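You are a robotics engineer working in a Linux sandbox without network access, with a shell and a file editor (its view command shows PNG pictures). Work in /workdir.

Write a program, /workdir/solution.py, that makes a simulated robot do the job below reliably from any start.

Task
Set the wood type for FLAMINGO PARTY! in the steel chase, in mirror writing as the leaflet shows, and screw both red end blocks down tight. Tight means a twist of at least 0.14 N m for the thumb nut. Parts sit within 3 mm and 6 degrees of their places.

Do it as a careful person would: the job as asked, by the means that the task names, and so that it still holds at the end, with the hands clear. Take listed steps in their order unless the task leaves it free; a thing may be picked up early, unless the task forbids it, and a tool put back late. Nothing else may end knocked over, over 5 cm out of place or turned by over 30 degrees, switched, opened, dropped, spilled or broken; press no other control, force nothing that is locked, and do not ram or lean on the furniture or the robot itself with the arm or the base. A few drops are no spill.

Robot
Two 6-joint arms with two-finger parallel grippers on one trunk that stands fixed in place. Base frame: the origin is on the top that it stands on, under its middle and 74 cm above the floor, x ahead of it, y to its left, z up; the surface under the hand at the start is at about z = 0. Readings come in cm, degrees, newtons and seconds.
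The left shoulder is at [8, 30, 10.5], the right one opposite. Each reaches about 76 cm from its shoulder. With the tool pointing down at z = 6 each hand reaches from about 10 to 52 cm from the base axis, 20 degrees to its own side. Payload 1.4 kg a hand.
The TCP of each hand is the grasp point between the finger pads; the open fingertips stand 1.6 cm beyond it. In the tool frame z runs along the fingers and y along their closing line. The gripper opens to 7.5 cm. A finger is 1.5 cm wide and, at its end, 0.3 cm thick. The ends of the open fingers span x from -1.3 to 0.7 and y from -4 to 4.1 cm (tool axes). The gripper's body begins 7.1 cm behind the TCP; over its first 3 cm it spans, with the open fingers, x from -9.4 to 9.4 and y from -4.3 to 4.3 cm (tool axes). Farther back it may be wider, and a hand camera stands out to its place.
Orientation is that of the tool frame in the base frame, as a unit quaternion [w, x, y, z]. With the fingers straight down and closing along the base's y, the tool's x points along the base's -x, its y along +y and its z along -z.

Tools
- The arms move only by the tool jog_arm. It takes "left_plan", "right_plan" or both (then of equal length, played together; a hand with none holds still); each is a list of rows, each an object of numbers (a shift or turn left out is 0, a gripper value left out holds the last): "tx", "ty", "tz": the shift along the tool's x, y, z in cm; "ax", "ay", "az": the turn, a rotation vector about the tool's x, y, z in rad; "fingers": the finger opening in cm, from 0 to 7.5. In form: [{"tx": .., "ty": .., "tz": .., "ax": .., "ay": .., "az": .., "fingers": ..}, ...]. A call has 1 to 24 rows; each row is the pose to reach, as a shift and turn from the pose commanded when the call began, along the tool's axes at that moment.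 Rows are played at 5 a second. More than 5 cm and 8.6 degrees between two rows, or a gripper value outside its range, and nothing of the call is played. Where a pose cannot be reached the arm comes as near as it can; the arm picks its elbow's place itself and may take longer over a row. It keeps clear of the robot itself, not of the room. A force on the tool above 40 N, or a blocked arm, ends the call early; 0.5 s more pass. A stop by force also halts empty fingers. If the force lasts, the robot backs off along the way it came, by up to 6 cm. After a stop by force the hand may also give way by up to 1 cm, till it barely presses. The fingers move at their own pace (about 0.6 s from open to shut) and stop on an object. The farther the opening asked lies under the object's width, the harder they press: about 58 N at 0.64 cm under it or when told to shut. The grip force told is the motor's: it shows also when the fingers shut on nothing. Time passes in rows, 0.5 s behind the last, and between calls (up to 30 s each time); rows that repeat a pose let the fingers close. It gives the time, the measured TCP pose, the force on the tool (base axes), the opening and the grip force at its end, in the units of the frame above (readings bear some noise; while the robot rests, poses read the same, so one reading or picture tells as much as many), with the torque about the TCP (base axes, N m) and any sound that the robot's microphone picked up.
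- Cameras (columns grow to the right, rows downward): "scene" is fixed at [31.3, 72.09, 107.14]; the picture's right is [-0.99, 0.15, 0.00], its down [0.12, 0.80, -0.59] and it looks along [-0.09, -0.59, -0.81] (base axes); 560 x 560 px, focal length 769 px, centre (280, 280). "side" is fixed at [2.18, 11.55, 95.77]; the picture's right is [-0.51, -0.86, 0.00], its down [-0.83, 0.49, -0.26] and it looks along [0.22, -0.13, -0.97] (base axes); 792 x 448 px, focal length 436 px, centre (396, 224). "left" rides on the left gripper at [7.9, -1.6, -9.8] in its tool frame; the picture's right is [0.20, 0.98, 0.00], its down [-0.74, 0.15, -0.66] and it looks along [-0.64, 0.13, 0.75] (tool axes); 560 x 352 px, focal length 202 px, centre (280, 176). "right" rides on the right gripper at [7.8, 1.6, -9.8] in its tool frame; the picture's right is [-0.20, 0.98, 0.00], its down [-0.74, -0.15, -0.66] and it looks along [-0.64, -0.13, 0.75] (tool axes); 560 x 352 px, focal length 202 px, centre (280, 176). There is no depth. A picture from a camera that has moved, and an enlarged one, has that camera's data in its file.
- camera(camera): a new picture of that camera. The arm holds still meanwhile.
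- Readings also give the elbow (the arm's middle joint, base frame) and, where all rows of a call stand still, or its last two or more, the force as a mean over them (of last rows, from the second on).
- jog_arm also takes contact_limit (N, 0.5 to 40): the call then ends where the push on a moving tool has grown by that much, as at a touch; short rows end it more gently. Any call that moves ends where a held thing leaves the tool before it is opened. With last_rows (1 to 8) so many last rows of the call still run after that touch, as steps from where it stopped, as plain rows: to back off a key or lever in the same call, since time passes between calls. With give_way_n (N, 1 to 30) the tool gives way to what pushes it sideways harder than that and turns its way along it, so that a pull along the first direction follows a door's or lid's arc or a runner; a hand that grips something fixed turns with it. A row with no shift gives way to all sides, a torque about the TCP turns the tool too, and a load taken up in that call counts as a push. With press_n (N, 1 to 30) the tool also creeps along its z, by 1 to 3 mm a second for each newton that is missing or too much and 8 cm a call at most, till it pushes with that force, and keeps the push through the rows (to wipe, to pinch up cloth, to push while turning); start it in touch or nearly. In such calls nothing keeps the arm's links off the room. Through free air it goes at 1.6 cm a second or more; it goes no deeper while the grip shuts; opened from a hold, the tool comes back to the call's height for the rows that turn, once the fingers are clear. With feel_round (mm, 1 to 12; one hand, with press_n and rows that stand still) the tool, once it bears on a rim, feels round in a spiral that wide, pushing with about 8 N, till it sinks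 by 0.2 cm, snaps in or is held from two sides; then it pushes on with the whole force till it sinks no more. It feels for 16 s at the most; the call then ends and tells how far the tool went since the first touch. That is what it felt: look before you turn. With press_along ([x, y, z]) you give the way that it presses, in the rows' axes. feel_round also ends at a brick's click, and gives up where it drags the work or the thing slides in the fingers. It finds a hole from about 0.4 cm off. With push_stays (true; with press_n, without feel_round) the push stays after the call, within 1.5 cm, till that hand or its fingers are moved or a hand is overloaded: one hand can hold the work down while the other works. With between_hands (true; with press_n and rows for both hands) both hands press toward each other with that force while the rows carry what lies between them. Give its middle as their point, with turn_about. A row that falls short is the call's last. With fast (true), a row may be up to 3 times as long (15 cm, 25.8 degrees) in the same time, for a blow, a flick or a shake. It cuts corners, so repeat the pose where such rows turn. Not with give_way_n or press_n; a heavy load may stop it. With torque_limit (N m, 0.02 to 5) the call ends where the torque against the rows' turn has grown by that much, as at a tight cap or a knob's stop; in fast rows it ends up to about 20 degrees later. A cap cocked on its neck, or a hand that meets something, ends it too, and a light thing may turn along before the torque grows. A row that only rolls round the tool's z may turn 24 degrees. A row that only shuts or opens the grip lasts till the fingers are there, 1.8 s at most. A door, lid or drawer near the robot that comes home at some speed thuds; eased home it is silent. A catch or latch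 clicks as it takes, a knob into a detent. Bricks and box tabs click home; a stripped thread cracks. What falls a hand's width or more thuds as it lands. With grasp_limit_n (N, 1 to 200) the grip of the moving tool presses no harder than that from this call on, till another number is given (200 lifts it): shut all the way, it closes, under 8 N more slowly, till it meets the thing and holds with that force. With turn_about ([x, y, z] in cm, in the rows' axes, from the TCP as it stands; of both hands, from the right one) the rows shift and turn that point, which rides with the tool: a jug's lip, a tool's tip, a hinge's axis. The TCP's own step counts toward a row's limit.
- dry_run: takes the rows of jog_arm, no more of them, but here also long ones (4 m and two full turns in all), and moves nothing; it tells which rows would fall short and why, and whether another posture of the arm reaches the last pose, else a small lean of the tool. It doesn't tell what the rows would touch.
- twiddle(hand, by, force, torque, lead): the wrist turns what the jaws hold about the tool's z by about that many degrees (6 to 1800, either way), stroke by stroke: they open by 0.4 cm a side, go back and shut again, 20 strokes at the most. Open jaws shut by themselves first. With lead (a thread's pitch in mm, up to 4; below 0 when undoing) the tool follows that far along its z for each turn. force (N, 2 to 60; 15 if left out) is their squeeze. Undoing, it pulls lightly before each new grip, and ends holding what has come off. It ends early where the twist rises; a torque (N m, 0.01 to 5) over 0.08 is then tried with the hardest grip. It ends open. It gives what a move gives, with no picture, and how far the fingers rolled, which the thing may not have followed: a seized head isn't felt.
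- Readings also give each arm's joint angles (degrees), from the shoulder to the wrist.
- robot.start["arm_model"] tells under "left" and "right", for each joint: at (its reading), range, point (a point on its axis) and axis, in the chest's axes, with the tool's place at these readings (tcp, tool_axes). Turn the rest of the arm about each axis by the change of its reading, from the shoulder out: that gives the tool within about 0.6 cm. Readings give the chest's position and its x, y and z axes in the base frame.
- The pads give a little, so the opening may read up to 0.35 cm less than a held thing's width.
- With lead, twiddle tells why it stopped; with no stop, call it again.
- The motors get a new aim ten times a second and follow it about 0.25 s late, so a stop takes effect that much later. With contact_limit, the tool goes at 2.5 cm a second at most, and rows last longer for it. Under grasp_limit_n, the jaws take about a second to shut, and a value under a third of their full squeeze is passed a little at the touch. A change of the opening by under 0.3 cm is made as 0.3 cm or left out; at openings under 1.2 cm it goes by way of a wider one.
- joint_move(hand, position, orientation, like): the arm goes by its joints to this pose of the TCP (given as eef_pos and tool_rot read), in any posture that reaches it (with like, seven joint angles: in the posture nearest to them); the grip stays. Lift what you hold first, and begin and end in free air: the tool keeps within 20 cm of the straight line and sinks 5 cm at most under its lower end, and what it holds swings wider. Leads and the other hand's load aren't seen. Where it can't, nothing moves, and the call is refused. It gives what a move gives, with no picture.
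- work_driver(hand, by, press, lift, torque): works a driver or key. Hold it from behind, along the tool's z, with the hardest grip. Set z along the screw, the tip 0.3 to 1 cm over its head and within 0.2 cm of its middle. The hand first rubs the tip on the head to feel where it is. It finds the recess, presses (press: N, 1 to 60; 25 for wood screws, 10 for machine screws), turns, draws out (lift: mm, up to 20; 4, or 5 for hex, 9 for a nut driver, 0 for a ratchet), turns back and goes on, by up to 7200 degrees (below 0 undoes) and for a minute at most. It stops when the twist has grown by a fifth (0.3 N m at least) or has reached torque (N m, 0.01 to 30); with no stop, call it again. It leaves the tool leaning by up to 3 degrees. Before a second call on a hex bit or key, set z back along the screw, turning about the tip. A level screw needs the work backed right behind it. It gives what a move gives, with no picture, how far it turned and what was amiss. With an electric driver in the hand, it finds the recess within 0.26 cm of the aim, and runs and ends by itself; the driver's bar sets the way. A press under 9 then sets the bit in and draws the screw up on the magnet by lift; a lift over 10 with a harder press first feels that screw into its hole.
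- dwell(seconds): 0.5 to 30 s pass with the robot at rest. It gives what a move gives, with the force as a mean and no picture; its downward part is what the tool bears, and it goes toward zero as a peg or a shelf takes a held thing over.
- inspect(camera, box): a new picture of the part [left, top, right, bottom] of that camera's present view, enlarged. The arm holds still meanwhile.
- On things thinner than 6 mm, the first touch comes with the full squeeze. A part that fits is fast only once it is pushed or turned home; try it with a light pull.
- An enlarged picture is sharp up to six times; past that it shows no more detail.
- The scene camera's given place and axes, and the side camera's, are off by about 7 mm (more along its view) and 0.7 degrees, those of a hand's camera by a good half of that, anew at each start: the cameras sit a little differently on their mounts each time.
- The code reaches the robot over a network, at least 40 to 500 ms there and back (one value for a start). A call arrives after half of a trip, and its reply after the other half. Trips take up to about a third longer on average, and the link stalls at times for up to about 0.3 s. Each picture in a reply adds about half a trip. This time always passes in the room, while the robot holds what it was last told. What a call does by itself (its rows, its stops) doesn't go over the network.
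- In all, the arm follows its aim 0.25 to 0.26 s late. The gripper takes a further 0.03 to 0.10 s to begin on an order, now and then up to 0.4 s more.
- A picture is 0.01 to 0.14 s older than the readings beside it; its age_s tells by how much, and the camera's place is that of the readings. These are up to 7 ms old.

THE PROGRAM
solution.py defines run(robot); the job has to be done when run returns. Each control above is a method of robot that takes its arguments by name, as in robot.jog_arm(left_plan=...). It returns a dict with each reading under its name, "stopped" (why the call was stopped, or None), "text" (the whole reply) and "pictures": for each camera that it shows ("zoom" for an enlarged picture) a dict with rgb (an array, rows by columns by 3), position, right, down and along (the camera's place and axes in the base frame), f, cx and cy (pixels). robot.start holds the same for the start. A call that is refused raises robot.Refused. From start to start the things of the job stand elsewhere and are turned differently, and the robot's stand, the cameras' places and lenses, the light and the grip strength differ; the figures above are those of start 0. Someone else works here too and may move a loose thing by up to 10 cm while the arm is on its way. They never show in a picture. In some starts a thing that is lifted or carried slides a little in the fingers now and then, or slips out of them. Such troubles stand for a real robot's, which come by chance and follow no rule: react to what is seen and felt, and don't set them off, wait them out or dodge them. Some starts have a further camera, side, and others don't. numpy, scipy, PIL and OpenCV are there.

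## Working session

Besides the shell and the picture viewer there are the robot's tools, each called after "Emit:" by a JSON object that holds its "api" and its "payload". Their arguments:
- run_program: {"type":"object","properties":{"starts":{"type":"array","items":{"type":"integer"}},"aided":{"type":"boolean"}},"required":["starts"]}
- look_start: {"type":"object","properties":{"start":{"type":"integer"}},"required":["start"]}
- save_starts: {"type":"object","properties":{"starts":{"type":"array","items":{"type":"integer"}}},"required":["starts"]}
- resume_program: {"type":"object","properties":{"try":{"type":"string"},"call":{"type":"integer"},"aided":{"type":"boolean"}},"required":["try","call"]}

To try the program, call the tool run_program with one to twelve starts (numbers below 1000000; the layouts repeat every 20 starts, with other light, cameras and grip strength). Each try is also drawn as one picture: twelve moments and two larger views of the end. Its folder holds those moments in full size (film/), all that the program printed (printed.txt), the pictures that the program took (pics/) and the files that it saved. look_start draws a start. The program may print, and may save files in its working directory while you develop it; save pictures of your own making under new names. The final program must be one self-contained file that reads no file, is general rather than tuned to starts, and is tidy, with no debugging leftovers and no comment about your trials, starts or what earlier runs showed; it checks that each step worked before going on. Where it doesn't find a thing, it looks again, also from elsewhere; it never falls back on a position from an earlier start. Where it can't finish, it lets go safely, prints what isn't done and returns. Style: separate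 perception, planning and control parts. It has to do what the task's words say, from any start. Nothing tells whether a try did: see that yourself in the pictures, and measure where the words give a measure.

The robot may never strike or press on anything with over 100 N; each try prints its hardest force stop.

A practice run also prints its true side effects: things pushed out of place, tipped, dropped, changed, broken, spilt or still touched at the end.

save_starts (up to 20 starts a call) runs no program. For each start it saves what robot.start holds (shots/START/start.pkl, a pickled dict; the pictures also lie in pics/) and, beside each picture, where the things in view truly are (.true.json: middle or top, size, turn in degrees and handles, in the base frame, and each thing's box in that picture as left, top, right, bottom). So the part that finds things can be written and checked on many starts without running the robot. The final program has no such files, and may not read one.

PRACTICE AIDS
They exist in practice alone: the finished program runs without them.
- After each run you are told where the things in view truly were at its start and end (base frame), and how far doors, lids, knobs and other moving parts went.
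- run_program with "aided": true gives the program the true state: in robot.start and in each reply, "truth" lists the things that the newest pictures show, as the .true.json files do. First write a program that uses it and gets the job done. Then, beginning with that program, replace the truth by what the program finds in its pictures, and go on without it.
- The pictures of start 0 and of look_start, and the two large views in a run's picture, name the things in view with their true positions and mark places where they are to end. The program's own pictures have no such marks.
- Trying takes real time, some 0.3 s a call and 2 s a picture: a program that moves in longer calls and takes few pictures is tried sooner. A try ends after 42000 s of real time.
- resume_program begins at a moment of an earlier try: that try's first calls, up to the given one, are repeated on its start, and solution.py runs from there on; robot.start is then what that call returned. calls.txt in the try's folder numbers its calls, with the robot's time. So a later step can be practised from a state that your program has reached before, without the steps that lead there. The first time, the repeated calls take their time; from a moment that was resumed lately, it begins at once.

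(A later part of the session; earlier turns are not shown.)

```bash
cd /workdir/dev; cat src/p1.py
```

```text
# ======================================================================================
# Perception: pictures and colours
# ======================================================================================

MAT_COLOUR = np.array([47.0, 78.0, 64.5], np.float32)   # every camera is balanced to see this
BODY, MARK = 1, 2


def sample(image, pixels):
    grid = pixels.reshape(len(pixels), -1, 2).astype(np.float32)
    values = cv2.remap(image, grid[..., 0], grid[..., 1], cv2.INTER_LINEAR)
    return values.reshape(pixels.shape[:-1] + image.shape[2:])


def told_pose(picture):
    """Where the robot believes the camera to be, in its base frame."""
    axes = np.array([picture['right'], picture['down'], picture['along']], float).T
    left, _, right = np.linalg.svd(axes)
    return frame(left @ right, picture['position'])


class Camera:
    """A pinhole camera somewhere in the world."""

    def __init__(self, size, focal, centre, pose):
        self.size, self.focal, self.centre, self.pose = np.array(size), focal, np.array(centre), pose

    def depth(self, points):
        return (np.asarray(points, float) - self.pose[:3, 3]) @ self.pose[:3, 2]

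    def project(self, points):
        local = (np.asarray(points, float) - self.pose[:3, 3]) @ self.pose[:3, :3]
        return local[..., :2] / np.maximum(local[..., 2:], 1e-3) * self.focal + self.centre

    def on_plane(self, pixel, z):
        ray = self.pose[:3, :3] @ np.r_[(pixel - self.centre) / self.focal, 1]
        return self.pose[:3, 3] + ray * (z - self.pose[2, 3]) / min(ray[2], -1e-3)

    def scale(self, point):
        """Pixels per cm at that point."""
        return self.focal / max(self.depth(point), 1e-3)

    def elevation(self, point):
        """How steeply the camera looks down on a point."""
        return np.degrees(np.arcsin(unit(self.pose[:3, 3] - point)[2]))

    def inside(self, pixels, margin=0.0):
        return ((pixels >= margin) & (pixels <= self.size - 1 - margin)).all(-1)

    def shows(self, point, radius=0.0):
        return self.depth(point) > 3 and self.inside(self.project(point), radius * self.scale(point))

    def across(self, points, directions):
        """Pixels of world points on edges, and the edges' normals in the picture."""
        pixels = self.project(points)
        tangents = unit(self.project(points + 0.01 * directions) - pixels)
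        return pixels, tangents[:, ::-1] * (-1, 1)

    def pull(self, pose, points, normals):
        """How far points of a thing move along these picture normals for a step of its pose."""
        to_camera = inv(self.pose) @ pose
        local = apply(to_camera, points)
        slant = (normals * local[:, :2]).sum(1) / local[:, 2]
        linear = (np.c_[normals, -slant] * self.focal / local[:, 2:]) @ to_camera[:3, :3]
        return np.c_[linear, np.cross(points, linear)]

    def draw(self, shape, pose):
        """The picture that a part would give: 0, BODY or MARK for each pixel."""
        image = np.zeros(self.size[::-1], np.uint8)
        from_below = apply(inv(pose), self.pose[:3, 3])[2] < shape.high[2]
        for prism in sorted(shape.prisms, key=lambda p: from_below and not p.is_mark):
            bottom, top = (16 * self.project(apply(pose, prism.corners))).clip(-1e6, 1e6)
            if not prism.is_mark:
                cv2.fillConvexPoly(image, cv2.convexHull(np.int32([*bottom, *top])), BODY, shift=4)
                continue
            layers = min(2 + int(np.linalg.norm(top[0] - bottom[0]) / 32), 12)
            for layer in np.int32(np.linspace(bottom, top, layers)):
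                cv2.fillPoly(image, [layer[span] for span in prism.spans], MARK, shift=4)
        return image


class View(Camera):
    """A picture, with its camera's place in the world and its colour balance."""

    def __init__(self, picture, pose, gain=1.0):
        self.rgb, self.gain = np.asarray(picture['rgb'], np.float32), gain
        self.located = False    # whether the mat's grid bore the pose out
        super().__init__(self.rgb.shape[1::-1], picture['f'],
                         (picture['cx'] - 0.5, picture['cy'] - 0.5), pose)

    def from_above(self, image, z, low, high, step):
        """An image of this view laid out on a level plane, indexed by x and y."""
        x, y = np.meshgrid(*(np.arange(a, b, step) for a, b in zip(low, high)), indexing='ij')
        points = np.dstack([x, y, np.full_like(x, z)])
        return sample(image, self.project(points).clip(-9, 9999)) * (self.depth(points) > 3)

    @cached_property
    def smooth(self):
        return cv2.GaussianBlur(self.rgb * np.float32(self.gain), (0, 0), 0.7)

    @cached_property
    def colours(self):
        """For each colour class, how much each pixel looks like it (0 to 1)."""
        r, g, b = cv2.split(self.smooth + 4)
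        redness, warmth, light = np.log(r / g), np.log(g / b), (r + g + b) / 3
        reddish = ramp(redness, 0.42, 0.58)
        brass = ramp(warmth + 0.13 * reddish, 0.49, 0.58)    # also where it mirrors an end block
        red = reddish * (1 - brass)
        green = ramp(redness, -0.16, -0.28) * (1 - brass)
        warm = ramp(warmth, 0.12, 0.22)
        grey = (1 - green) * (1 - red) * (1 - warm)
        ink = grey * ramp(light, 125, 95)
        wood = warm * ramp(redness, -0.16, -0.03) * (1 - red) * (1 - brass)
        # On a blurred edge the bright wood lends its hue to the ink: part the two by brightness.
        around = np.ones((5, 5))
        darkest, brightest = cv2.erode(r, around), cv2.dilate(r, around)
        lent = wood * cv2.dilate(ink, around) * ramp((r - darkest) / (brightest - darkest + 1), 0.6, 0.4)
        wood, ink = wood - lent, ink + lent
        # The flank of a raised face takes on the wood's hue too, but is darker than any wood.
        wood, ink = wood * ramp(light, 36, 48), ink + wood * ramp(light, 60, 48)
        # Brass mirrors the mat, but keeps much more yellow than that has.
        brass = np.maximum(brass, ramp(warmth, 0.3, 0.42) * ramp(redness, -0.08, -0.16))
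        return {'red': red, 'brass': brass, 'green': green, 'wood': wood, 'ink': ink,
                'steel': grey * ramp(light, 70, 100), 'hole': ramp(r, 130, 90)}


class Patch:
    """The surroundings of a point in a view at a set scale, to hold drawings of parts against."""
    FINE = 3

    def __init__(self, view, shape, point, radius, pixels_per_cm):
        zoom, side = pixels_per_cm / view.scale(point), 2 * round(radius * pixels_per_cm) + 1
        offset = side // 2 - zoom * view.project(point)
        votes = np.dstack([2 * view.colours[name] - 1 for name in (shape.body, shape.mark)])
        self.votes = cv2.warpAffine(cv2.GaussianBlur(votes, (0, 0), 0.25 / min(zoom, 1)),
                                    np.c_[zoom * np.eye(2), offset], (side, side), borderValue=(-0.5, -0.5))
        self.camera = Camera((side * self.FINE,) * 2, view.focal * zoom * self.FINE,
                             (view.centre * zoom + offset + 0.5) * self.FINE - 0.5, view.pose)

    def coverage(self, shape, pose):
        """For each pixel, the shares that the part's body and mark would cover."""
        drawn = self.camera.draw(shape, pose)
        masks = cv2.merge([cv2.compare(drawn, label, cv2.CMP_EQ) for label in (BODY, MARK)])
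        return np.float32(cv2.resize(masks, self.votes.shape[:2], interpolation=cv2.INTER_AREA)) / 255


def mat_mask(rgb):
    r, g, b = np.moveaxis(cv2.GaussianBlur(rgb, (0, 0), 0.8), 2, 0)
    return ((g - r) / (g + r + 10) > 0.11) & (g > 0.95 * b)


def colour_gain(view):
    """The gains that give the mat its known colour; None where too little of it shows."""
    mask = mat_mask(view.rgb)
    return MAT_COLOUR / np.median(view.rgb[mask], 0) if mask.mean() > 0.04 else None


def peak_offset(before, top, after):
    return np.clip(0.5 * (before - after) / np.minimum(before - 2 * top + after, -1e-6), -1, 1)


def robust_weights(misses, sigma):
    return 1 / sigma ** 2 / (1 + (misses / sigma / 2) ** 2) ** 2


# ======================================================================================
# Perception: where a camera is, by the mat's border and grid
# ======================================================================================

def grid_pieces():
    xs, ys = (np.arange(1 - half, half, GRID_PITCH) for half in MAT_HALF)
    pieces = [((x, y + 1, 0), Y) for x in xs for y in ys[:-1]]
    pieces += [((x + 1, y, 0), X) for x in xs[:-1] for y in ys]
    return (np.array(column, float) for column in zip(*pieces))


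def outline_points(half, z, step):
    """Points around a level rectangle; the picture normals of these point outwards."""
    corners = np.c_[rectangle(half[0], -half[1], half[1]), np.full(4, z)]
    return along_lines(zip(corners, np.roll(corners, -1, 0)), step)


GRID_POINTS, GRID_DIRECTIONS = grid_pieces()
BORDER_POINTS, BORDER_DIRECTIONS = outline_points(MAT_HALF, 0, 1.0)


class CameraLocator:
    """Moves a view's pose until the mat's border and grid lie where the picture shows them."""

    def __init__(self, view, covariance):
        self.view, self.guess = view, view.pose
        self.prior = np.linalg.inv(covariance)      # of a step in the camera's own frame
        self.information = self.prior
        ahead = np.c_[np.eye(2, 3), -skew(Z * view.pose[2, 3])[:2]]
        self.doubt = np.sqrt(np.linalg.eigvalsh(ahead @ covariance @ ahead.T).max())   # cm on the mat
        self.green = mat_mask(view.rgb).astype(np.float32)
        self.clear = cv2.erode(self.green, np.ones((5, 5)))
        grey = np.log(view.rgb @ np.float32([0.4, 0.4, 0.2]) + 10) * self.clear
        fine, coarse = (cv2.GaussianBlur(grey, (0, 0), sigma)
                        / np.maximum(cv2.GaussianBlur(self.clear, (0, 0), sigma), 1e-3)
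                        for sigma in (0.7, 2.2))
        self.ridges = np.clip((fine - coarse) * 100, -6, 6)

    def locate(self):
        """True if the view's pose is now borne out by the picture."""
        view = self.view
        if self.green.mean() < 0.04:
            return False
        if self.doubt < 0.45:
            if self.follow_grid((4, 3, 2, 1.5))[1]:
                return True
            view.pose = self.guess
        for reach in (40, 20, 8, 5):
            points, normals, targets = self.border(reach)
            self.solve(points, normals, targets, 0.15, reach / 6)
        rough, scatter = view.pose, np.linalg.cholesky(np.linalg.inv(self.information))
        best = (-1, False, self.guess, self.prior)
        steps = np.random.default_rng(0).normal(size=(30, 6)) @ scatter.T
        for step in [np.zeros(6), *steps]:
            view.pose = rough @ exp6(step)
            score, good = self.follow_grid((8, 6, 4, 3, 2, 1.5))
            on_border = self.border(2)[0]
            on_ends = np.count_nonzero(np.abs(on_border[:, 1]) == MAT_HALF[1])
            # The grid repeats: unless the guess is close, only a side and an end tell the square.
            good &= self.doubt < 0.45 or min(on_ends, len(on_border) - on_ends) >= 5
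            if score + len(on_border) > best[0]:
                best = (score + len(on_border), good, view.pose, self.information)
            if good and len(on_border) >= 0.8 * len(points):
                break
        _, good, pose, self.information = best
        view.pose = pose if good else self.guess
        return good

    def follow_grid(self, reaches):
        for reach in reaches:
            points, normals, targets, strength, tried = self.grid(reach)
            misses = self.solve(points, normals, targets, strength ** 2 / 4, 0.14 * reach ** 1.4)
        fitting = np.abs(misses) < 0.5
        return strength[fitting].sum(), fitting.sum() > max(25, (0.48 if self.doubt < 0.25 else 0.6) * tried)

    def grid(self, reach):
        view = self.view
        seen = (view.depth(GRID_POINTS) > 4) & view.inside(view.project(GRID_POINTS))
        points, directions = GRID_POINTS[seen], GRID_DIRECTIONS[seen]
        if not len(points):
            return points, np.zeros((0, 2)), np.zeros(0), np.zeros(0), 0
        pixels, normals = view.across(points, directions)
        beside = view.project(points + 0.1 * np.cross(directions, Z)) - pixels
        pitch = np.abs((beside * normals).sum(1)) * GRID_PITCH / 0.1
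        offsets = np.arange(-np.ceil(reach) - 1, np.ceil(reach) + 1.01, 0.5)
        line = view.project(points[:, None] + np.linspace(-0.85, 0.85, 14)[:, None] * directions[:, None])
        probes = line[:, :, None] + normals[:, None, None] * offsets[:, None]
        clear = sample(self.clear, probes) > 0.99
        counts = clear.sum(1)
        profile = (sample(self.ridges, probes) * clear).sum(1) / np.maximum(counts, 1)
        allowed = (counts >= 8) & (np.abs(offsets) <= np.minimum(reach, 0.45 * pitch)[:, None])
        allowed &= (pitch > 6)[:, None]
        rows = np.arange(len(points))
        at = np.argmax(np.where(allowed, profile, -9), 1).clip(1, len(offsets) - 2)
        before, top, after = (profile[rows, at + k] for k in (-1, 0, 1))
        found = allowed[rows, at] & (top >= np.maximum(before, after)) & (top > 0)
        found &= np.minimum(counts[rows, at - 1], counts[rows, at + 1]) >= 8
        targets = (pixels * normals).sum(1) + offsets[at] + 0.5 * peak_offset(before, top, after)
        return (points[found], normals[found], targets[found], np.minimum(top[found], 2),
                allowed.any(1).sum())

    def border(self, reach):
        view = self.view
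        seen = (view.depth(BORDER_POINTS) > 3) & view.inside(view.project(BORDER_POINTS), -reach)
        points = BORDER_POINTS[seen]
        if not len(points):
            return points, np.zeros((0, 2)), np.zeros(0)
        pixels, normals = view.across(points, BORDER_DIRECTIONS[seen])
        offsets = np.arange(-reach - 5, reach + 6.0)
        probes = pixels[:, None] + normals[:, None] * offsets[:, None]
        green, bright = sample(self.green, probes) > 0.5, sample(view.rgb, probes).min(2) > 70
        ends = green[:, :-6] & green[:, 2:-4] & ~green[:, 3:-3] & ~green[:, 6:] & bright[:, 6:]
        outermost = ends.shape[1] - 1 - np.argmax(ends[:, ::-1], 1)
        targets = (pixels * normals).sum(1) + offsets[outermost + 2]
        found = ends.any(1)
        return points[found], normals[found], targets[found]

    def solve(self, points, normals, targets, weights, sigma):
        view = self.view
        for _ in range(3):
            misses = targets - (view.project(points) * normals).sum(1)
            pull = -view.pull(np.eye(4), points, normals) @ adjoint(view.pose)
            weighted = pull.T * weights * robust_weights(misses, sigma)
            self.information = weighted @ pull + self.prior
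            gradient = weighted @ misses + self.prior @ log6(inv(view.pose) @ self.guess)
            view.pose = view.pose @ exp6(np.linalg.solve(self.information, gradient))
        return misses


PLAN_STEP = 0.4


def find_rectangle(plan, origin, half, yaws):
    """The pose of the rectangle that covers the highest values of a plan, and their mean."""
< truncated lines 300-339 >
...  -1 where it should lie ahead of it and 0 where it doesn't matter.
    """
    offsets = np.arange(-reach - 3, reach + 3.01, 0.5)
    probes = pixels[:, None] + normals[:, None] * offsets[:, None]
    likeness = sum(sample(view.colours[name], probes) * sign[:, None] for name, sign in sides.items())
    change = (likeness[:, :-12] + likeness[:, 2:-10] - likeness[:, 10:-2] - likeness[:, 12:]) / 2
    rgb = sample(view.smooth, probes)
    slope = np.linalg.norm(rgb[:, 2:] - rgb[:, :-2], axis=2)
    offsets = offsets[6:-6]
    fitness = np.clip(change, 0, 1) * np.sqrt(slope[:, 5:-5]) * np.exp(-(offsets / reach) ** 2 / 2)
    rows, at = np.arange(len(pixels)), np.argmax(fitness, 1)
    found = change[rows, at] > 0.3
    at = at + np.argmax([slope[rows, at + 5 + k] for k in range(-2, 3)], 0) - 2
    fine = peak_offset(*(slope[rows, at + 5 + k] for k in (-1, 0, 1)))
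    return 0.5 * (at + fine) - reach, found & view.inside(pixels, 3)


def improve_pose(view, pose, points, normals, targets, sigma, guess, freedom):
    """Gauss-Newton steps that bring edge points onto their targets, held back by a guess."""
    prior = np.diag(1 / freedom ** 2)
    for _ in range(3):
        misses = targets - (view.project(apply(pose, points)) * normals).sum(1)
        pull = view.pull(pose, points, normals)
        weighted = pull.T * robust_weights(misses, sigma) / 8   # neighbouring points err alike
        pose = pose @ exp6(np.linalg.solve(weighted @ pull + prior,
                                           weighted @ misses + prior @ log6(inv(pose) @ guess)))
    return pose, misses


def fit_chase(view, guess, slack=0.5, need_end=False):
    """The chase's pose by the outer edges of its top, or None where they don't fit."""
    pose, freedom = guess, spread((slack, slack / 2, 1e-3), (1e-2, 1e-2, 3 * slack))
    first = np.ceil(slack * view.focal / view.pose[2, 3] + 1)
    for reach in (first, max(3, first // 2), 2, 2):
        pixels, normals = view.across(apply(pose, CHASE_POINTS), CHASE_DIRECTIONS @ pose[:3, :3].T)
        sides = {'steel': np.full(len(pixels), 0.3), 'green': np.full(len(pixels), -0.3)}
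        offsets, found = find_edges(view, pixels, normals, sides, reach)
        targets = (pixels * normals).sum(1) + offsets
        pose, misses = improve_pose(view, pose, CHASE_POINTS[found], normals[found], targets[found],
                                    reach / 6, guess, freedom)
    on_side = np.abs(CHASE_DIRECTIONS[found][np.abs(misses) < 0.7, 1]) > 0.5
    return pose if on_side.sum() >= 25 and (~on_side).sum() >= 20 * need_end else None


def find_chase(view):
    """Looks for the chase all over the mat; both of its ends have to be in the picture."""
    steel = view.colours['steel'] - view.colours['green']
    plan = view.from_above(steel, CHASE_TOP, -MAT_HALF, MAT_HALF, PLAN_STEP)
    rough, cover = find_rectangle(plan, -MAT_HALF, CHASE_HALF, range(-40, 41, 2))
    return fit_chase(view, rough, 1.0, need_end=True) if cover > 0.4 else None


def judge(view, shape, pose):
    """The part at that pose, with how well the picture agrees."""
    scale = 40
    patch = Patch(view, shape, apply(pose, shape.middle), 1.3 * shape.radius + 0.2, scale)
    cover = patch.coverage(shape, pose)
    (body, mark), (body_area, mark_area) = (cover * patch.votes).sum((0, 1)), cover.sum((0, 1))
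    quality = min((body + mark) / (body_area + mark_area + 1), (mark + 20) / (mark_area + 20) + 0.4)
    return Part(shape, pose, quality, (body + mark) / scale ** 2)


def fit_part(view, shape, guess, freedom, slack=0.3, usable=slice(None)):
    """Moves a part from a guess till its edges, or the usable ones, lie on those in the picture."""
    pose, (all_points, directions) = guess, (column[usable] for column in shape.edges)
    first = max(3, np.ceil(slack * view.scale(apply(guess, shape.middle))))
    for reach in (first, max(3, first // 1.5), max(3, first // 3), 3, 2):
        drawn = view.draw(shape, pose)
        pixels, normals = view.across(apply(pose, all_points), directions @ pose[:3, :3].T)
        behind, ahead = (drawn[tuple(np.int32((pixels + k * normals + 0.5).clip(0, view.size - 1)).T[::-1])]
                         for k in (-1.6, 1.6))
        visible = behind != ahead
        if visible.sum() < 12:
            break
        points, pixels, normals = all_points[visible], pixels[visible], normals[visible]
        sides = {name: 1.0 * (behind[visible] == label) - (ahead[visible] == label)
                 for name, label in ((shape.body, BODY), (shape.mark, MARK))}
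        offsets, found = find_edges(view, pixels, normals, sides, reach)
        targets = (pixels * normals).sum(1) + offsets
        pose, _ = improve_pose(view, pose, points[found], normals[found], targets[found],
                               reach / 4, guess, freedom)
    return judge(view, shape, pose)


def shortlist(view, point, candidates, slack, count):
    """The best of many (shape, pose) guesses near a point, each slid to its best place."""
    scale = 12
    radius = max(shape.radius for shape, _ in candidates)
    patch = Patch(view, candidates[0][0], point, 1.15 * radius + slack, scale)
    margin = round(slack * scale)
    ranked = []
    for shape, pose in candidates:
        stencil = patch.coverage(shape, pose)[margin:-margin, margin:-margin]
        _, score, _, at = cv2.minMaxLoc(cv2.matchTemplate(patch.votes, stencil, cv2.TM_CCORR))
        ranked.append((score, shape, pose, (np.array(at) - margin) * patch.FINE))
    ranked.sort(key=lambda entry: -entry[0])
    chosen = []
    for _, shape, pose, slide in ranked:
        if not any(shape is s and angle_between(pose, p) < 18 for s, p in chosen):
            middle = apply(pose, shape.middle)
            moved = patch.camera.on_plane(patch.camera.project(middle) + slide, middle[2])
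            chosen.append((shape, shift(*(moved - middle)) @ pose))
        if len(chosen) == count:
            break
    return chosen


def recognise(view, bench, colour, point):
    """The loose part of that colour near a point, by trying every kind in every direction."""
    excess = np.abs(point[:2]) - MAT_HALF
    outward = np.eye(3)[np.argmax(excess)] * np.sign(point)
    candidates = []
    for shape in SHAPES_BY_COLOUR[colour]:
        for tilt in (0, 20) if -0.8 < excess.max() < 2 else (0,):
            for yaw in range(0, 1 if shape is NUT else 360, 15):
                attitude = turn(np.cross(Z, outward), tilt) @ turn(Z, yaw)
                candidates.append((shape, bench.rest(shape, point, attitude)[0]))
    fits = [fit_loose(view, bench, *entry) for entry in shortlist(view, point, candidates, 1.2, 6)]
    part = confirm(view, best_of(fits))
    missing = bench.missing(colour, point)
    if part.quality < GOOD_FIT + 0.1 and 0 < len(missing) <= 3:
        return best_of([part, recognise_fallen(view, bench, missing, point)])
    return part


def recognise_fallen(view, bench, shapes, point):
    """A part of one of these kinds in any attitude, also where it lies on the chase or its type."""
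    on_ray = [view.on_plane(view.project(point), z) for z in (1.0, 2.0, 3.7)]
    middles = [on_ray[0]] if bench.beside_chase(on_ray[1]) > 1 else [on_ray[1]]
    if any(np.linalg.norm(part.centre[:2] - on_ray[2][:2]) < 2 for part in bench.fixed()):
        middles.append(on_ray[2])
    fits = []
    for middle in middles:
        candidates = [(shape, shift(*middle) @ attitude @ shift(*-shape.middle))
                      for shape in shapes for attitude in ALL_ATTITUDES]
        fits += [fit_fallen(view, bench, *entry) for entry in shortlist(view, middle, candidates, 1.2, 10)]
    fits += [fit_fallen(view, bench, part.shape, part.pose) for part in sorted(fits, key=merit)[-4:]]
    return best_of(fits)


def fit_fallen(view, bench, shape, pose):
    """Fits a part that may lean on anything. On the chase, some of it is likely to be hidden."""
    part = fit_part(view, shape, pose, spread(0.7, 15), 0.45)
    pose = part.pose
    if shape is NUT:
        axis = pose[:3, 2] * np.sign(pose[2, 2])
        level = unit(np.cross(Z + 1e-3 * X, axis))
        pose = frame(np.c_[level, np.cross(axis, level), axis], part.centre) @ shift(*-shape.middle)
    if bench.beside_chase(part.centre) < 0.5:
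        return Part(shape, pose, min(part.quality + 0.15, 0.9), part.evidence, certain=False)
    lying = bench.fallen(shape, pose)
    middle = view.on_plane(view.project(part.centre), lying.centre[2])
    resting = fit_loose(view, bench, shape, shift(*(middle - lying.centre)) @ lying.pose)
    return replace(resting if resting.quality > part.quality - 0.06 else replace(part, pose=pose), certain=False)


def fit_loose(view, bench, shape, pose):
    """Fits a loose part, given that it rests on something."""
    return fit_part(view, shape, *bench.rest(shape, apply(pose, shape.middle), frame(pose[:3, :3])))


def confirm(view, part):
    """Says how certain a part's kind is, and tells I from ! by the gap over the dot."""
    certain = part.quality > GOOD_FIT + 0.06 and view.elevation(part.centre) > 33
    if part.shape not in LOOKALIKES:
        return replace(part, certain=certain)
    patch = Patch(view, part.shape, part.centre, 2.2, 50)
    bar = patch.coverage(TYPE['I'], part.pose)
    woodiness = []
    for pose in (part.pose, part.pose @ turn(Z, 180)):
        gap = np.uint8(patch.coverage(TYPE['!'], pose)[..., 0] - bar[..., 0] > 0.9)
        core = cv2.erode(gap, np.ones((5, 5))) > 0
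        if core.sum() < 15:
            return replace(part, certain=False)
        woodiness.append((patch.votes[core].mean(0) @ (0.5, -0.5), pose))
    most, pose = max(woodiness, key=lambda entry: entry[0])
    return replace(part, shape=TYPE['!' if most > 0 else 'I'], pose=pose,
                   certain=certain and abs(most) > 0.4)


def identify(view, bench, part):
    """A second, closer opinion on a known part: its kind, its way round and its exact pose."""
    middle, colour = part.centre, part.shape.body
    if not part.is_upright or bench.beside_chase(middle) < 0.5:
        return best_of([fit_fallen(view, bench, part.shape, part.pose), recognise(view, bench, colour, middle)])
    attitudes = [frame(part.pose[:3, :3]) @ turn(Z, yaw) for yaw in (0, 180)[:1 + (colour == 'wood')]]
    candidates = [(shape, bench.rest(shape, middle, attitude)[0])
                  for shape in SHAPES_BY_COLOUR[colour] for attitude in attitudes]
    fits = [fit_loose(view, bench, *entry) for entry in shortlist(view, middle, candidates, 0.9, 4)]
    found = confirm(view, best_of(fits))
    if found.quality > GOOD_FIT + 0.1 and part.may_be(found.shape):
        return found
    return best_of([found, recognise(view, bench, colour, middle)])


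def fit_held(view, tool, shape, hold):
    """A part between the fingers. It can only have slid along the pads or swung between them."""
    closing, along = np.abs(hold[1:3, :3]) > 0.7
    sideways = apply(hold, shape.edges[0])[:, 1] * np.sign(apply(inv(tool), view.pose[:3, 3])[1])
    off_pads = sideways < sideways.max() - 0.25     # the finger on the camera's side hides a strip
    freedom = spread(np.where(closing, 0.1, np.where(along, 0.08, 0.2)), np.where(closing, 4, 1))
    part = fit_part(view, shape, tool @ hold, freedom, usable=off_pads)
    if part.quality > 0.62 and distance(part.pose, tool @ hold) < 0.4:
        return part
    swings = [(shape, tool @ turn(Y, angle, Z * 1.2) @ hold) for angle in range(-48, 49, 8)]
    freedom = spread(np.where(closing, 0.06, 0.6), np.where(closing, 12, 1.5))
    fits = [fit_part(view, shape, pose, freedom)
            for _, pose in shortlist(view, apply(tool @ hold, shape.middle), swings, 1.0, 3)]
    return max([part] + fits, key=lambda fit: merit(fit) * np.exp(-angle_between(fit.pose, tool @ hold) / 90))


def fit_seated(view, shape, pose):
    """A part in the chase: type may stand off along its row, a part on a stud may stand high."""
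    play = (0.15, 0.5, 0.1) if shape.body == 'wood' else (0.07, 0.07, 0.6)
    part = fit_part(view, shape.when_seated, pose, spread(play, 3), 0.5)
    if shape.body == 'wood':    # its neighbours hide its body: only the face counts
        part = judge(view, replace(shape, prisms=shape.prisms[1:]), part.pose)
    return replace(part, shape=shape)


def merit(part):
    return part.evidence * abs(part.quality)


def best_of(parts):
    return max(parts, key=merit)


def is_gone(view, part):
    """True where the picture shows mostly bare mat or table in a part's place."""
    covered = view.draw(part.shape, part.pose) > 0
    return (view.colours['green'] + view.colours['steel'])[covered].mean() > 0.4


def explained(view, colour, parts):
    """The pixels that those of these parts take up which have that colour."""
    mask = np.zeros(view.size[::-1], np.uint8)
    for part in parts:
        if part.shape.body == colour and view.shows(part.centre, -part.shape.radius):
            mask |= view.draw(part.shape, part.pose)
    return cv2.dilate(mask, np.ones((3, 3))) > 0


def is_new(view, part, known):
    """False where a part that was made out is mostly just one of the known ones again."""
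    covered = view.draw(part.shape, part.pose) > 0
    return explained(view, part.shape.body, known)[covered].sum() < 0.6 * covered.sum()


def spots(view, colour, known):
    """Places in the work area where a colour shows that the known parts don't explain."""
    image = view.colours[colour].copy()
    if colour == 'wood':
        image += view.colours['ink'] * ramp(cv2.blur(image, (7, 7)), 0.15, 0.4)
    image[explained(view, colour, known)] = 0
    step, height = 0.25, 0.7 if colour == 'brass' else 1.2
    plan = view.from_above(image, height, WORK_AREA[0] - 2, WORK_AREA[1] + 2, step)
    plan = cv2.GaussianBlur(plan, (0, 0), 0.8 / step)
    peaks = np.argwhere((plan == cv2.dilate(plan, np.ones((9, 9)))) & (plan > 0.27))
    points = np.c_[WORK_AREA[0] - 2 + step * peaks, np.full(len(peaks), height)]
    within = ((points[:, :2] > WORK_AREA[0]) & (points[:, :2] < WORK_AREA[1])).all(1)
    return points[within][np.argsort(-plan[tuple(peaks[within].T)])]


def find_fingertip(view, expected):
    """The pixel of a fingertip's outermost corner, which points to the top of the picture."""
    scale = view.focal / 13
    dark = cv2.morphologyEx(np.uint8(view.colours['ink'] > 0.5), cv2.MORPH_OPEN, np.ones((3, 3)))
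    _, pieces = cv2.connectedComponents(dark)
    rows, columns = np.indices(dark.shape)
    near = np.hypot(columns - expected[0], rows - expected[1]) < 1.8 * scale
    fingers = np.intersect1d(pieces[near], pieces[-1])
    finger = near & np.isin(pieces, fingers[fingers > 0])
    if not finger.any():
        return None
    top = rows[finger].min()
    slices = [columns[finger & (rows == round(top + cm * scale))] for cm in (0.12, 0.4)]
    if not (0.12 < len(slices[0]) / scale < 0.55 and 0.3 < len(slices[1]) / scale < 0.95):
        return None
    return np.array([slices[0].mean(), top - 0.5])
```

```bash
cd /workdir/dev; sed -n 296,342p src/p1.py; cat src/p2.py
```

```text
def find_rectangle(plan, origin, half, yaws):
    """The pose of the rectangle that covers the highest values of a plan, and their mean."""
    reach = round(np.linalg.norm(half) / PLAN_STEP) + 1
    plan = cv2.copyMakeBorder(np.float32(plan), *[reach] * 4, cv2.BORDER_CONSTANT, value=0)
    best = (-np.inf, None)
    for yaw in yaws:
        corners = apply(turn(Z, yaw), np.c_[rectangle(half[0], -half[1], half[1]), np.zeros(4)])
        stencil = np.zeros((2 * reach + 1,) * 2, np.float32)
        cv2.fillConvexPoly(stencil, np.int32(16 * (corners[:, 1::-1] / PLAN_STEP + reach)), 1, shift=4)
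        _, score, _, cell = cv2.minMaxLoc(cv2.matchTemplate(plan, stencil, cv2.TM_CCORR))
        if score > best[0]:
            best = (score, flat(*(origin + PLAN_STEP * np.array(cell[::-1])), 0, yaw))
    return best[1], best[0] * PLAN_STEP ** 2 / (4 * half.prod())


def find_mat(pictures):
    """The mat's rough pose in the base frame, or None. What one camera misses, another sees."""
    low, high = np.array([0, -70]), np.array([70, 70])
    plans = []
    for picture in pictures:
        view = View(picture, told_pose(picture))
        plans.append(view.from_above(np.float32(mat_mask(view.rgb)), MAT_THICKNESS, low, high, PLAN_STEP))
    plan = np.minimum(sum(plans), 1) + 0.5 * sum(plans)
    rough, cover = find_rectangle(plan, low, MAT_HALF, range(-20, 21))
    return shift(z=MAT_THICKNESS) @ rough if cover > 0.4 else None


# ======================================================================================
# Perception: the chase, the parts and the fingertips
# ======================================================================================

CHASE_POINTS, CHASE_DIRECTIONS = outline_points(CHASE_HALF, CHASE_TOP, 0.25)
ALL_ATTITUDES = [turn(Z, yaw) @ turn(X, tilt) @ turn(Z, spin)
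                 for tilt, spins in ((0, 1), (30, 8), (60, 12), (90, 12), (120, 12), (150, 8), (180, 1))
                 for spin in np.arange(spins) * 360 / spins for yaw in range(0, 360, 18)]


def find_edges(view, pixels, normals, sides, reach):
    """Where the colour changes as expected along each normal, as offsets from the pixels.

    sides lists for each point and colour class +1 where the class should lie behind the edge,
    -1 where it should lie ahead of it and 0 where it doesn't matter.
    """
    offsets = np.arange(-reach - 3, reach + 3.01, 0.5)
    probes = pixels[:, None] + normals[:, None] * offsets[:, None]
# ======================================================================================
# Arm models: kinematics, and what the cameras teach about the true arms
# ======================================================================================

SIDES = ('left', 'right')
FINGER_REACH = 1.6                      # fingertips beyond the TCP
FINGERTIP_CORNER = (0.62, 0.12, 1.55)   # what the hand's camera sees: x, y beyond the pad, z


class Kinematics:
    """One arm as its motors see it, in the base frame. Works on many postures at once."""
    JOINTS = [0, 1, 3, 4, 5, 6]

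    def __init__(self, start, side):
        model = start['arm_model'][side]
        chest = np.array(start['chest position'], float)
        self.home, self.limits, points, axes = (np.array(model[key], float)[self.JOINTS]
                                                for key in ('at', 'range', 'point', 'axis'))
        self.points, self.axes = points + chest, unit(axes)
        left, _, right = np.linalg.svd(np.array(model['tool_axes'], float).T)
        self.home_tool = frame(left @ right, model['tcp'] + chest)
        self.generators = np.zeros((6, 4, 4))
        for generator, point, axis in zip(self.generators, self.points, self.axes):
            generator[:3] = np.c_[skew(axis), np.cross(point, axis)]

    def forward(self, joints):
        """Tool poses, and the joints' twists as columns."""
        angles = np.radians(joints - self.home)[..., None, None]
        pose = np.broadcast_to(np.eye(4), angles.shape[:-3] + (4, 4))
        twists = []
        for i, generator in enumerate(self.generators):
            axis = pose[..., :3, :3] @ self.axes[i]
            point = pose[..., :3, :3] @ self.points[i] + pose[..., :3, 3]
            twists.append(np.concatenate([np.cross(point, axis), axis], -1))
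            angle = angles[..., i, :, :]
            pose = pose @ (np.eye(4) + np.sin(angle) * generator
                           + (1 - np.cos(angle)) * generator @ generator)
        return pose @ self.home_tool, np.stack(twists, -1)

    def tool(self, joints):
        return self.forward(joints)[0]

    def inverse(self, goals, near=None):
        """Joints for each pose, and how far they stay from their limits (negative: no way)."""
        goals = np.asarray(goals)
        joints = np.tile(self.home if near is None else near, (len(goals), 1))
        if near is None:
            wrists = goals[:, :3, 3] + goals[:, :3, :3] @ apply(inv(self.home_tool), self.points[5])
            bearing = np.degrees(np.arctan2(*(wrists - self.points[0]).T[1::-1]))
            heading = np.degrees(np.arctan2(-goals[:, 0, 1], goals[:, 1, 1]))
            joints[:, 0] = self.axes[0, 2] * bearing
            joints[:, 5] = self.axes[5, 2] * wrap(heading - bearing)
        lever = 15.0
        for _ in range(25):
            poses, twists = self.forward(joints)
            spin = Rotation.from_matrix(goals[:, :3, :3] @ poses[:, :3, :3].swapaxes(1, 2))
            error = np.c_[goals[:, :3, 3] - poses[:, :3, 3], lever * spin.as_rotvec()]
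            if np.abs(error).max() < 1e-3:
                break
            linear = twists[:, :3] + np.cross(twists[:, 3:], poses[:, :3, 3:], axis=1)
            jacobian = np.concatenate([linear, lever * twists[:, 3:]], 1)
            normal = jacobian.swapaxes(1, 2) @ jacobian + 0.2 * np.eye(6)
            step = np.degrees(np.linalg.solve(normal, jacobian.swapaxes(1, 2) @ error[..., None]))
            joints += step[..., 0] / np.maximum(1, np.abs(step).max(1) / 25)
        room = np.minimum(joints - self.limits[:, 0], self.limits[:, 1] - joints).min(1)
        return joints, np.where(np.abs(error).max(1) < 0.02, room, -99.0)


class Calibration:
    """A Kalman filter for where one arm's fingers and camera truly are in the world.

    Its state holds a step of the base's pose, steady offsets and passing play of the joints,
    the sag of shoulder and elbow, and a step of the camera on its mount.
    """
    BASE, OFFSET, PLAY, SAG, MOUNT = (slice(*ends) for ends in
                                      ((0, 6), (6, 12), (12, 18), (18, 20), (20, 26)))
    PLAY_SIGMA = np.radians(0.13)

    def __init__(self, kinematics, told_camera, base):
        self.kinematics, self.rough_base = kinematics, base
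        self.rough_mount = inv(kinematics.home_tool) @ told_camera
        self.state = np.zeros(26)
        self.covariance = np.diag(np.r_[spread((1.5, 1.5, 0.15), (0.1, 0.1, 1.5)),
                                        np.radians([1.8] * 6), [self.PLAY_SIGMA] * 6,
                                        np.radians([1.0] * 2), spread(0.4, 0.45)] ** 2)
        self.last_joints = kinematics.home

    @property
    def base(self):
        return self.rough_base @ exp6(self.state[self.BASE])

    @property
    def foot(self):
        """Where the arm stands."""
        return apply(self.base, self.kinematics.points[0])[:2]

    @property
    def mount(self):
        return self.rough_mount @ exp6(self.state[self.MOUNT])

    def loads(self, joints):
        """For each joint, its share of the two sags: how far out the hand hangs from it."""
        tool, twists = self.kinematics.forward(joints)
        sinking = -(twists[..., 2, :] + np.cross(twists[..., 3:, :], tool[..., :3, 3:], axis=-2)[..., 2, :])
        return sinking[..., None] * np.eye(6)[:, 1:3] / 30

    def joint_errors(self, joints):
        return np.degrees(self.state[self.OFFSET] + self.state[self.PLAY]
                          + self.loads(joints) @ self.state[self.SAG])

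    def tool(self, joints):
        return self.base @ self.kinematics.tool(joints + self.joint_errors(joints))

    def joints_for(self, poses, near=None):
        """Motor angles that put the true tool at these poses, and their room to the limits."""
        true, room = self.kinematics.inverse(inv(self.base) @ np.asarray(poses), near)
        joints = true - self.joint_errors(true)
        limits = self.kinematics.limits
        left = np.minimum(joints - limits[:, 0], limits[:, 1] - joints).min(1)
        return joints, np.where(room > -99, left, room)

    def camera(self, joints):
        """The camera's expected pose, and how a step of the state moves it."""
        tool, twists = self.kinematics.forward(joints + self.joint_errors(joints))
        to_camera = adjoint(inv(tool @ self.mount))
        by_joint = to_camera @ twists
        jacobian = np.c_[to_camera, by_joint, by_joint, by_joint @ self.loads(joints), np.eye(6)]
        return self.base @ tool @ self.mount, jacobian

    def expect(self, joints):
        """Lets the play fade over the way since the last look; gives the camera's pose and doubt."""
        kept = np.ones(26)
        kept[self.PLAY] = np.exp(-np.abs(joints - self.last_joints) / 6 - 0.05)
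        self.last_joints = joints
        self.state *= kept
        self.covariance = self.covariance * np.outer(kept, kept) + np.diag(1 - kept ** 2) * self.PLAY_SIGMA ** 2
        pose, jacobian = self.camera(joints)
        return pose, jacobian @ self.covariance @ jacobian.T

    def correct(self, miss, jacobian, noise, gate):
        doubt = np.linalg.inv(jacobian @ self.covariance @ jacobian.T + noise)
        if miss @ doubt @ miss > gate:
            return False
        gain = self.covariance @ jacobian.T @ doubt
        self.state += gain @ miss
        self.covariance -= gain @ jacobian @ self.covariance
        return True

    def saw_camera_at(self, joints, pose, information):
        expected, jacobian = self.camera(joints)
        noise = 4 * np.linalg.inv(information) + np.diag(spread(0.01, 0.03) ** 2)
        return self.correct(log6(inv(expected) @ pose), jacobian, noise, 150)

    def saw_fingertip(self, view, corner, pixel):
        """Takes in the pixel at which a point of the hand, given in the tool frame, was seen."""
        own = Camera(view.size, view.focal, view.centre, self.mount)
        jacobian = np.zeros((2, 26))
        jacobian[:, self.MOUNT] = -own.pull(np.eye(4), np.array([corner] * 2), np.eye(2)) @ adjoint(own.pose)
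        noise = np.eye(2) * (0.03 * own.scale(corner)) ** 2
        return self.correct(pixel - own.project(corner), jacobian, noise, 16)
```

```bash
cd /workdir/dev; cat src/p3.py
```

```text
# ======================================================================================
# Planning: grasps, stopovers and viewpoints
# ======================================================================================

CARRY_HEIGHT = 3.5      # underside of a carried part: above set type and studs
ENTRY_TILT = 8          # a block enters its row with one edge first
NUT_OPENING = 2.8
ENTRY_GAP = 0.55        # and this far from its neighbour
HOLD_SLACK = 0.25       # how much worse than planned a hold may turn out
LEANS = (-40, 45)       # how far the fingers can be swung towards the hand's camera, and away from it
FINGERS_DOWN = frame(np.diag([-1.0, 1.0, -1.0]))
HAND_POINTS = np.array([(x, y, z) for outline, ys in (
    (((-9.4, -7.1), (-5, -7.1), (-0.5, -7.1)), np.linspace(-5, 5, 7)),                  # rail
    (((7.0, -10.4), (8.5, -8.9), (9.3, -9.7), (10.1, -10.5)), np.linspace(-3, 3, 5)),   # camera
    (((-13, -14), (-13, -20), (-8, -27)), (-3.5, 3.5)))                                 # wrist
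    for x, z in outline for y in ys])


def seats_in_order():
    """Each part's kind and pose in the chase, in the order of the leaflet's steps."""
    steps = []
    for x, row in zip(ROW_X, ROWS):
        y = ROW_START
        for name in row:
            steps.append((TYPE[name], shift(x, y + TYPE[name].width / 2, CHASE_FLOOR)))
            y += TYPE[name].width
    steps += [(END_BLOCK, shift(x, STUD_Y, CHASE_FLOOR)) for x in ROW_X]
    return steps + [(NUT, shift(x, STUD_Y, CHASE_FLOOR + END_PLATE)) for x in ROW_X]


def finger_points(opening):
    """Points on both fingers. A finger widens upwards on the side away from the camera."""
    return np.array([(x, sign * (opening / 2 + thickness), FINGER_REACH - up)
                     for up in np.r_[np.arange(0, 2.9, 0.2), np.arange(3.4, 8.7, 0.65)]
                     for x in np.linspace(-0.6 - up, 0.65, min(3 + round(2 * up), 8))
                     for thickness in (0, 0.3 + 0.3 * up) for sign in (-1, 1)])


SHUT_ON_TYPE = finger_points(TYPE_LENGTH)


def reaching(point, heading, lean=0.0):
    """The tool's pose with its fingertips at a point, swung away from its camera by lean."""
    return flat(*point, heading) @ FINGERS_DOWN @ turn(Y, -lean) @ shift(z=-FINGER_REACH)


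def overhang(shape, hold):
    """How far the fingers stand out past a held block's leading face, where a neighbour would be."""
    fingers = apply(inv(hold), SHUT_ON_TYPE)
    return shape.low[1] - fingers[fingers[:, 2] < TYPE_BODY + 0.1, 1].min(initial=9)


def holds(part):
    """Ways to hold a part: its pose in the tool, the span gripped and a cost."""
    return upright_holds(part.shape) if part.is_upright else righting_holds(part.shape, nearest_face(part.pose))


def upright_holds(shape):
    if shape is NUT:
        return [(inv(reaching((0, 0, 0.35 + 0.009 * abs(lean)), heading, lean)), 2 * NUT_RADIUS, abs(lean) / 10)
                for heading in range(-180, 180, 20) for lean in (-30, 0, 15, 30, 42)]
    found = []
    middle, height = ((END_FRONT + END_STEP) / 2, 1.05) if shape is END_BLOCK else (0, 1.2)
    for lean in (LEANS[0], -33, -25, -12, 0, 10, 20, 30, 40):
        tips = np.array([0, middle, height + 0.005 * abs(lean)])
        for heading, best_lean in ((-90, 20), (90, 5)):
            excess = overhang(shape, inv(reaching(tips, heading, lean))) + 0.15
            back = excess if 0 < excess < shape.width / 2 + 0.1 else 0
            found.append((inv(reaching(tips + Y * back, heading, lean)), TYPE_LENGTH, abs(lean - best_lean) / 15))
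        if shape is not END_BLOCK:
            found += [(inv(reaching(tips, heading, lean)), shape.width, 2 + abs(lean) / 15)
                      for heading in (0, 180)]
    if shape.name in SAME_UPSIDE_DOWN:
        found += [(hold @ turn(Z, 180), span, cost) for hold, span, cost in found if span == TYPE_LENGTH]
    return found


def righting_holds(shape, face):
    """Holds of a part that lies on that face; the more it can be righted in one, the cheaper."""
    corners = apply(face, shape.corners)
    middle = apply(face, np.r_[shape.middle[:2], shape.prisms[0].top / 2])
    found = []
    for heading in (0, 90, 180, -90):
        for lean in (LEANS[0], -25, -12, 0, 15, 30, LEANS[1]):
            for depth in (0.3, -0.2):
                tips = np.r_[middle[:2], max(middle[2] - depth, corners[:, 2].min() + 0.3 + 0.009 * abs(lean))]
                hold = inv(reaching(tips, heading, lean)) @ face
                if abs(hold[1, 2]) < 0.5:
                    left_over = max(tilt_of(levelled(hold)) - 15, 0)
                    found.append((hold, span_of(shape, hold), left_over / 4 + abs(lean) / 40 - 2 * depth))
    return found


def span_of(shape, hold):
    """How wide a held part is between the pads."""
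    return np.ptp(apply(hold, shape.corners)[:, 1])


def levelled(hold):
    """The attitude nearest to upright that the hand can give a held part."""
    lean = np.clip(np.degrees(np.arctan2(-hold[0, 2], -hold[2, 2])), *LEANS)
    attitude = frame((reaching((0, 0, 0), 0, lean) @ hold)[:3, :3])
    return turn(Z, -yaw_of(attitude)) @ attitude


def squared(hold, shape):
    """A hold as it is once the pads have shut: the part centred and square between them."""
    if shape is NUT:
        aside = np.cross(Y, hold[:3, 2])
        level = frame(np.c_[unit(aside), Y, np.cross(unit(aside), Y)])
    else:
        closing = hold[:3, np.argmax(np.abs(hold[1, :3]))]
        level = exp6(np.r_[0, 0, 0, np.cross(closing * np.sign(closing[1]), Y)]) @ frame(hold[:3, :3])
    grip = apply(inv(hold), Z * 1.2)
    pose = frame(position=Z * 1.2) @ level @ shift(*-grip)
    return shift(y=-apply(pose, shape.middle)[1]) @ pose


def lifted(tool, shape, hold):
    """The tool's pose straight above this one, with a held part high enough to be carried."""
    return shift(z=CARRY_HEIGHT - apply(tool @ hold, shape.corners)[:, 2].min()) @ tool


def room_clearance(points):
    """How far each point is from the leaflet's stand, the tray and the wall."""
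    x, y, z = np.moveaxis(points, -1, 0)
    leaflet = np.maximum(0.82 * (WORK_AREA[1, 0] - x) + 0.57 * (z + MAT_THICKNESS), np.abs(y + 3.5) - 23)
    tray = np.maximum.reduce([WORK_AREA[1, 1] - y, z - 6, np.abs(x) - 15])
    return np.minimum.reduce([leaflet, tray, y + 55])


def part_clearance(points, parts):
    """The least distance from these points to those parts, each taken as a few boxes."""
    least = 9.0
    for part in parts:
        if np.linalg.norm(part.centre[:2] - points[0, :2]) < 16:
            local = apply(inv(part.pose), points)
            for prism in part.shape.prisms:
                beyond = np.maximum(prism.corners.min((0, 1)) - local, local - prism.corners.max((0, 1)))
                least = min(least, (np.linalg.norm(beyond.clip(0), axis=1) + beyond.max(1).clip(None, 0)).min())
    return least


@dataclass
class Grasp:
    side: str
    hold: np.ndarray        # the part's pose in the tool
    tool: np.ndarray
    hover: np.ndarray
    span: float
    opening: float
    cost: float
    direct: bool            # whether the part can go into its seat like this


class Planner:
    """Chooses hands and poses from what is known of the bench. It moves nothing."""

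    def __init__(self, bench, models):
        self.bench, self.models = bench, models

    def feasible(self, side, tools):
        """For each tool pose, whether that arm gets there clear of its limits and the room."""
        tools = np.asarray(tools)
        poses = tools.reshape(-1, 4, 4)
        hand = np.einsum('nij,pj->npi', poses[:, :3, :3], HAND_POINTS) + poses[:, None, :3, 3]
        clear = (room_clearance(hand).min(1) > 0.5) & (hand[..., 2].min(1) > 0.6)
        return (clear & (self.models[side].joints_for(poses)[1] > 2.5)).reshape(tools.shape[:-2])

    def seats(self, shape, seat):
        """The poses in the world that count as this seat."""
        yaws = range(-180, 180, 20) if shape is NUT else (0, 180) if shape.name in SAME_UPSIDE_DOWN else (0,)
        return [self.bench.chase @ seat @ turn(Z, yaw) for yaw in yaws]

    def suits(self, shape, hold, seat, goal, slack=0.0):
        """Whether a part held like this can go to that goal without the fingers in the way."""
        hold = hold @ inv(goal) @ self.bench.chase @ seat
        tool = inv(hold)
        if shape is NUT:
            return tilt_of(tool @ FINGERS_DOWN) < 32 + 20 * slack
        lowest = apply(tool, SHUT_ON_TYPE)[:, 2].min()
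        return (abs(tool[0, 1]) > 0.99 and apply(tool, HAND_POINTS)[:, 2].min() > 3.5 - slack
                and overhang(shape, hold) < 0.1 + slack
                and CHASE_TOP - CHASE_FLOOR - 0.05 < lowest < shape.high[2] - 0.45 + slack / 2)

    def goals(self, side, shape, all_holds, seat, slack=0.0):
        """For each hold, the poses of the part at which that hand could seat it."""
        found, seats = [[] for _ in all_holds], self.seats(shape, seat)
        trials = [(i, goal) for i, hold in enumerate(all_holds) for goal in seats
                  if self.suits(shape, hold, seat, goal, slack)]
        ways = []
        for i, goal in trials:
            tool = goal @ inv(all_holds[i])
            tilt = turn(self.bench.chase[:3, 1], -ENTRY_TILT * (shape.body == 'wood'), goal[:3, 3])
            ways.append([lifted(tool, shape, all_holds[i]), shift(z=1.2) @ tilt @ tool, tool])
        for (i, goal), works in zip(trials, self.feasible(side, ways).all(1) if ways else []):
            if works:
                found[i].append(goal)
        return found

    def goal(self, side, shape, hold, seat):
        """The best pose at which that hand can seat a held part, or None."""
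        return min(self.goals(side, shape, [hold], seat, HOLD_SLACK)[0], default=None,
                   key=lambda goal: self.awkwardness(side, goal @ inv(hold)))

    def hand_room(self, tool, opening, part=None):
        """How far the hand stays from everything but that part. Its body needs more room."""
        others = [other for other in self.bench.parts() if other is not part]
        least = 9.0
        for points, margin in ((finger_points(opening), 0), (HAND_POINTS, 0.4)):
            points = apply(tool, points)
            above_floor = (points[:, 2] - self.bench.floor(points)).min() - margin - 0.1
            least = min(least, part_clearance(points, others) - margin, room_clearance(points).min(),
                        9 if above_floor > 0 else above_floor)
        return least

    def grasps(self, part, seat, busy_side=None):
        """All feasible grasps of a loose part, the best first."""
        shape, found = part.shape, []
        options = holds(part)
        tools = [part.pose @ inv(hold) for hold, _, _ in options]
        ways = [(tool, lifted(tool, shape, hold)) for tool, (hold, _, _) in zip(tools, options)]
        for side in SIDES:
            chosen = np.flatnonzero(self.feasible(side, ways).all(1))
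            all_goals = self.goals(side, shape, [options[i][0] for i in chosen], seat)
            for i, goals in zip(chosen, all_goals):
                hold, span, cost = options[i]
                room, opening = max((min(self.hand_room(tools[i], span + 2 * gap, part), gap), span + 2 * gap)
                                    for gap in (0.25, 0.45, 0.7))
                if room < 0.05:
                    continue
                cost += 12 * max(0.45 - room, 0) + 0.5 * (side != busy_side) + self.awkwardness(side, tools[i])
                cost += min((angle_between(goal, part.pose) / 180 for goal in goals), default=5.5)
                found.append(Grasp(side, hold, *ways[i], span, opening, cost, bool(goals)))
        return sorted(found, key=lambda grasp: grasp.cost)

    def awkwardness(self, side, tool):
        """A cost for a long reach, for a hand close to its own arm, and for a camera on the far side."""
        foot = self.models[side].foot
        away = tool[:2, 3] - foot
        reach = np.linalg.norm(away)
        nearest = np.linalg.norm(apply(tool, HAND_POINTS)[:, :2] - foot, axis=1).min()
        return (reach / 40 + max(reach - 44, 0) / 2 + 1.5 * max(9.5 - nearest, 0)
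                + 0.4 * (1 + unit(away) @ unit(tool[:2, 0])))

    def stopovers(self, side, shape, hold, seat, start):
        """Poses on the mat where that hand can leave a held part for a better grasp, best first."""
        target = apply(self.bench.chase, seat[:3, 3])
        places = []
        for x in np.arange(-12, 11, 2.0):
            for y in np.arange(-30, 31, 2.0):
                point = np.array([x, y, 1.0])
                room = min(part_clearance(point[None], self.bench.loose), self.bench.beside_chase(point)) - shape.radius
                if room > 0.8:
                    way = np.linalg.norm(point[:2] - start[:2]) + 1.5 * np.linalg.norm(point - target)
                    places.append((way + 8 * max(2.2 - room, 0), x, y))
        ranked = sorted((cost + abs(yaw) / 10, x, y, yaw) for cost, x, y in places for yaw in range(-180, 180, 30))
        attitude = levelled(hold)
        resting = attitude @ shift(*-shape.middle)
        resting = shift(z=-apply(resting, shape.corners)[:, 2].min()) @ resting
        poses = [flat(x, y, 0, yaw) @ resting for _, x, y, yaw in ranked]
        tools = [pose @ inv(hold) for pose in poses]
        works = self.feasible(side, [(tool, lifted(tool, shape, hold)) for tool in tools]).all(1)
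        poses = [pose for pose, ok in zip(poses, works) if ok]
        likely = poses[:20] + poses[20::max(1, len(poses) // 40)] if tilt_of(attitude) < 45 else []
        for candidates in (likely, poses):
            for pose in candidates:
                if self.hand_room(pose @ inv(hold), span_of(shape, hold) + 1.4) > 0.3 and (candidates is poses or any(
                        grasp.direct for grasp in self.grasps(self.bench.fallen(shape, pose), seat)[:1])):
                    yield pose

    def stroke(self, tips):
        """The hand that best turns a nut with its fingertips there, and its first and last heading."""
        options = []
        for side, model in self.models.items():
            away = tips[:2] - model.foot
            headings = np.degrees(np.arctan2(away[1], away[0])) + np.arange(-100, 101, 5)
            tools = np.array([reaching(tips, heading) for heading in headings])
            works = self.feasible(side, [(tool, shift(z=1.5) @ tool) for tool in tools]).all(1)
            ends = [(heading, min(self.hand_room(tool, NUT_OPENING), 0.4))
                    for heading, tool in zip(headings[works], tools[works])]
            options += [(first - last + 400 * room + 100 * last_room - np.linalg.norm(away), side, first, last)
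                        for first, room in ends for last, last_room in ends if 30 <= first - last <= 170]
        return max(options)[1:] if options else None

    def parking(self, side):
        """A pose beyond the mat's end, out of the other arm's way."""
        x, y = self.models[side].foot
        sign = 1 if side == 'left' else -1
        aside = sign * np.clip(39 - sign * y, 0, 20)
        return reaching((x + np.sqrt(24 ** 2 - aside ** 2), y + aside, 9.5), np.degrees(np.arcsin(aside / 24)))

    def viewpoints(self, side, point):
        """Tool poses from which that hand's camera sees a point of the bench, the best first."""
        away = point[:2] - self.models[side].foot
        bearing = np.degrees(np.arctan2(away[1], away[0]))
        poses = [flat(*point[:2], 0, bearing + swing)
                 @ reaching(((height + 1.6) * -np.tan(np.radians(lean + 15)) + 3.2, 0, height), 0, lean)
                 for swing in (0, -50, 50, -100, 100) for lean in (0, 15, 30, -15) for height in (10, 7)]
        return [pose for pose, ok in zip(poses, self.feasible(side, poses)) if ok]
```

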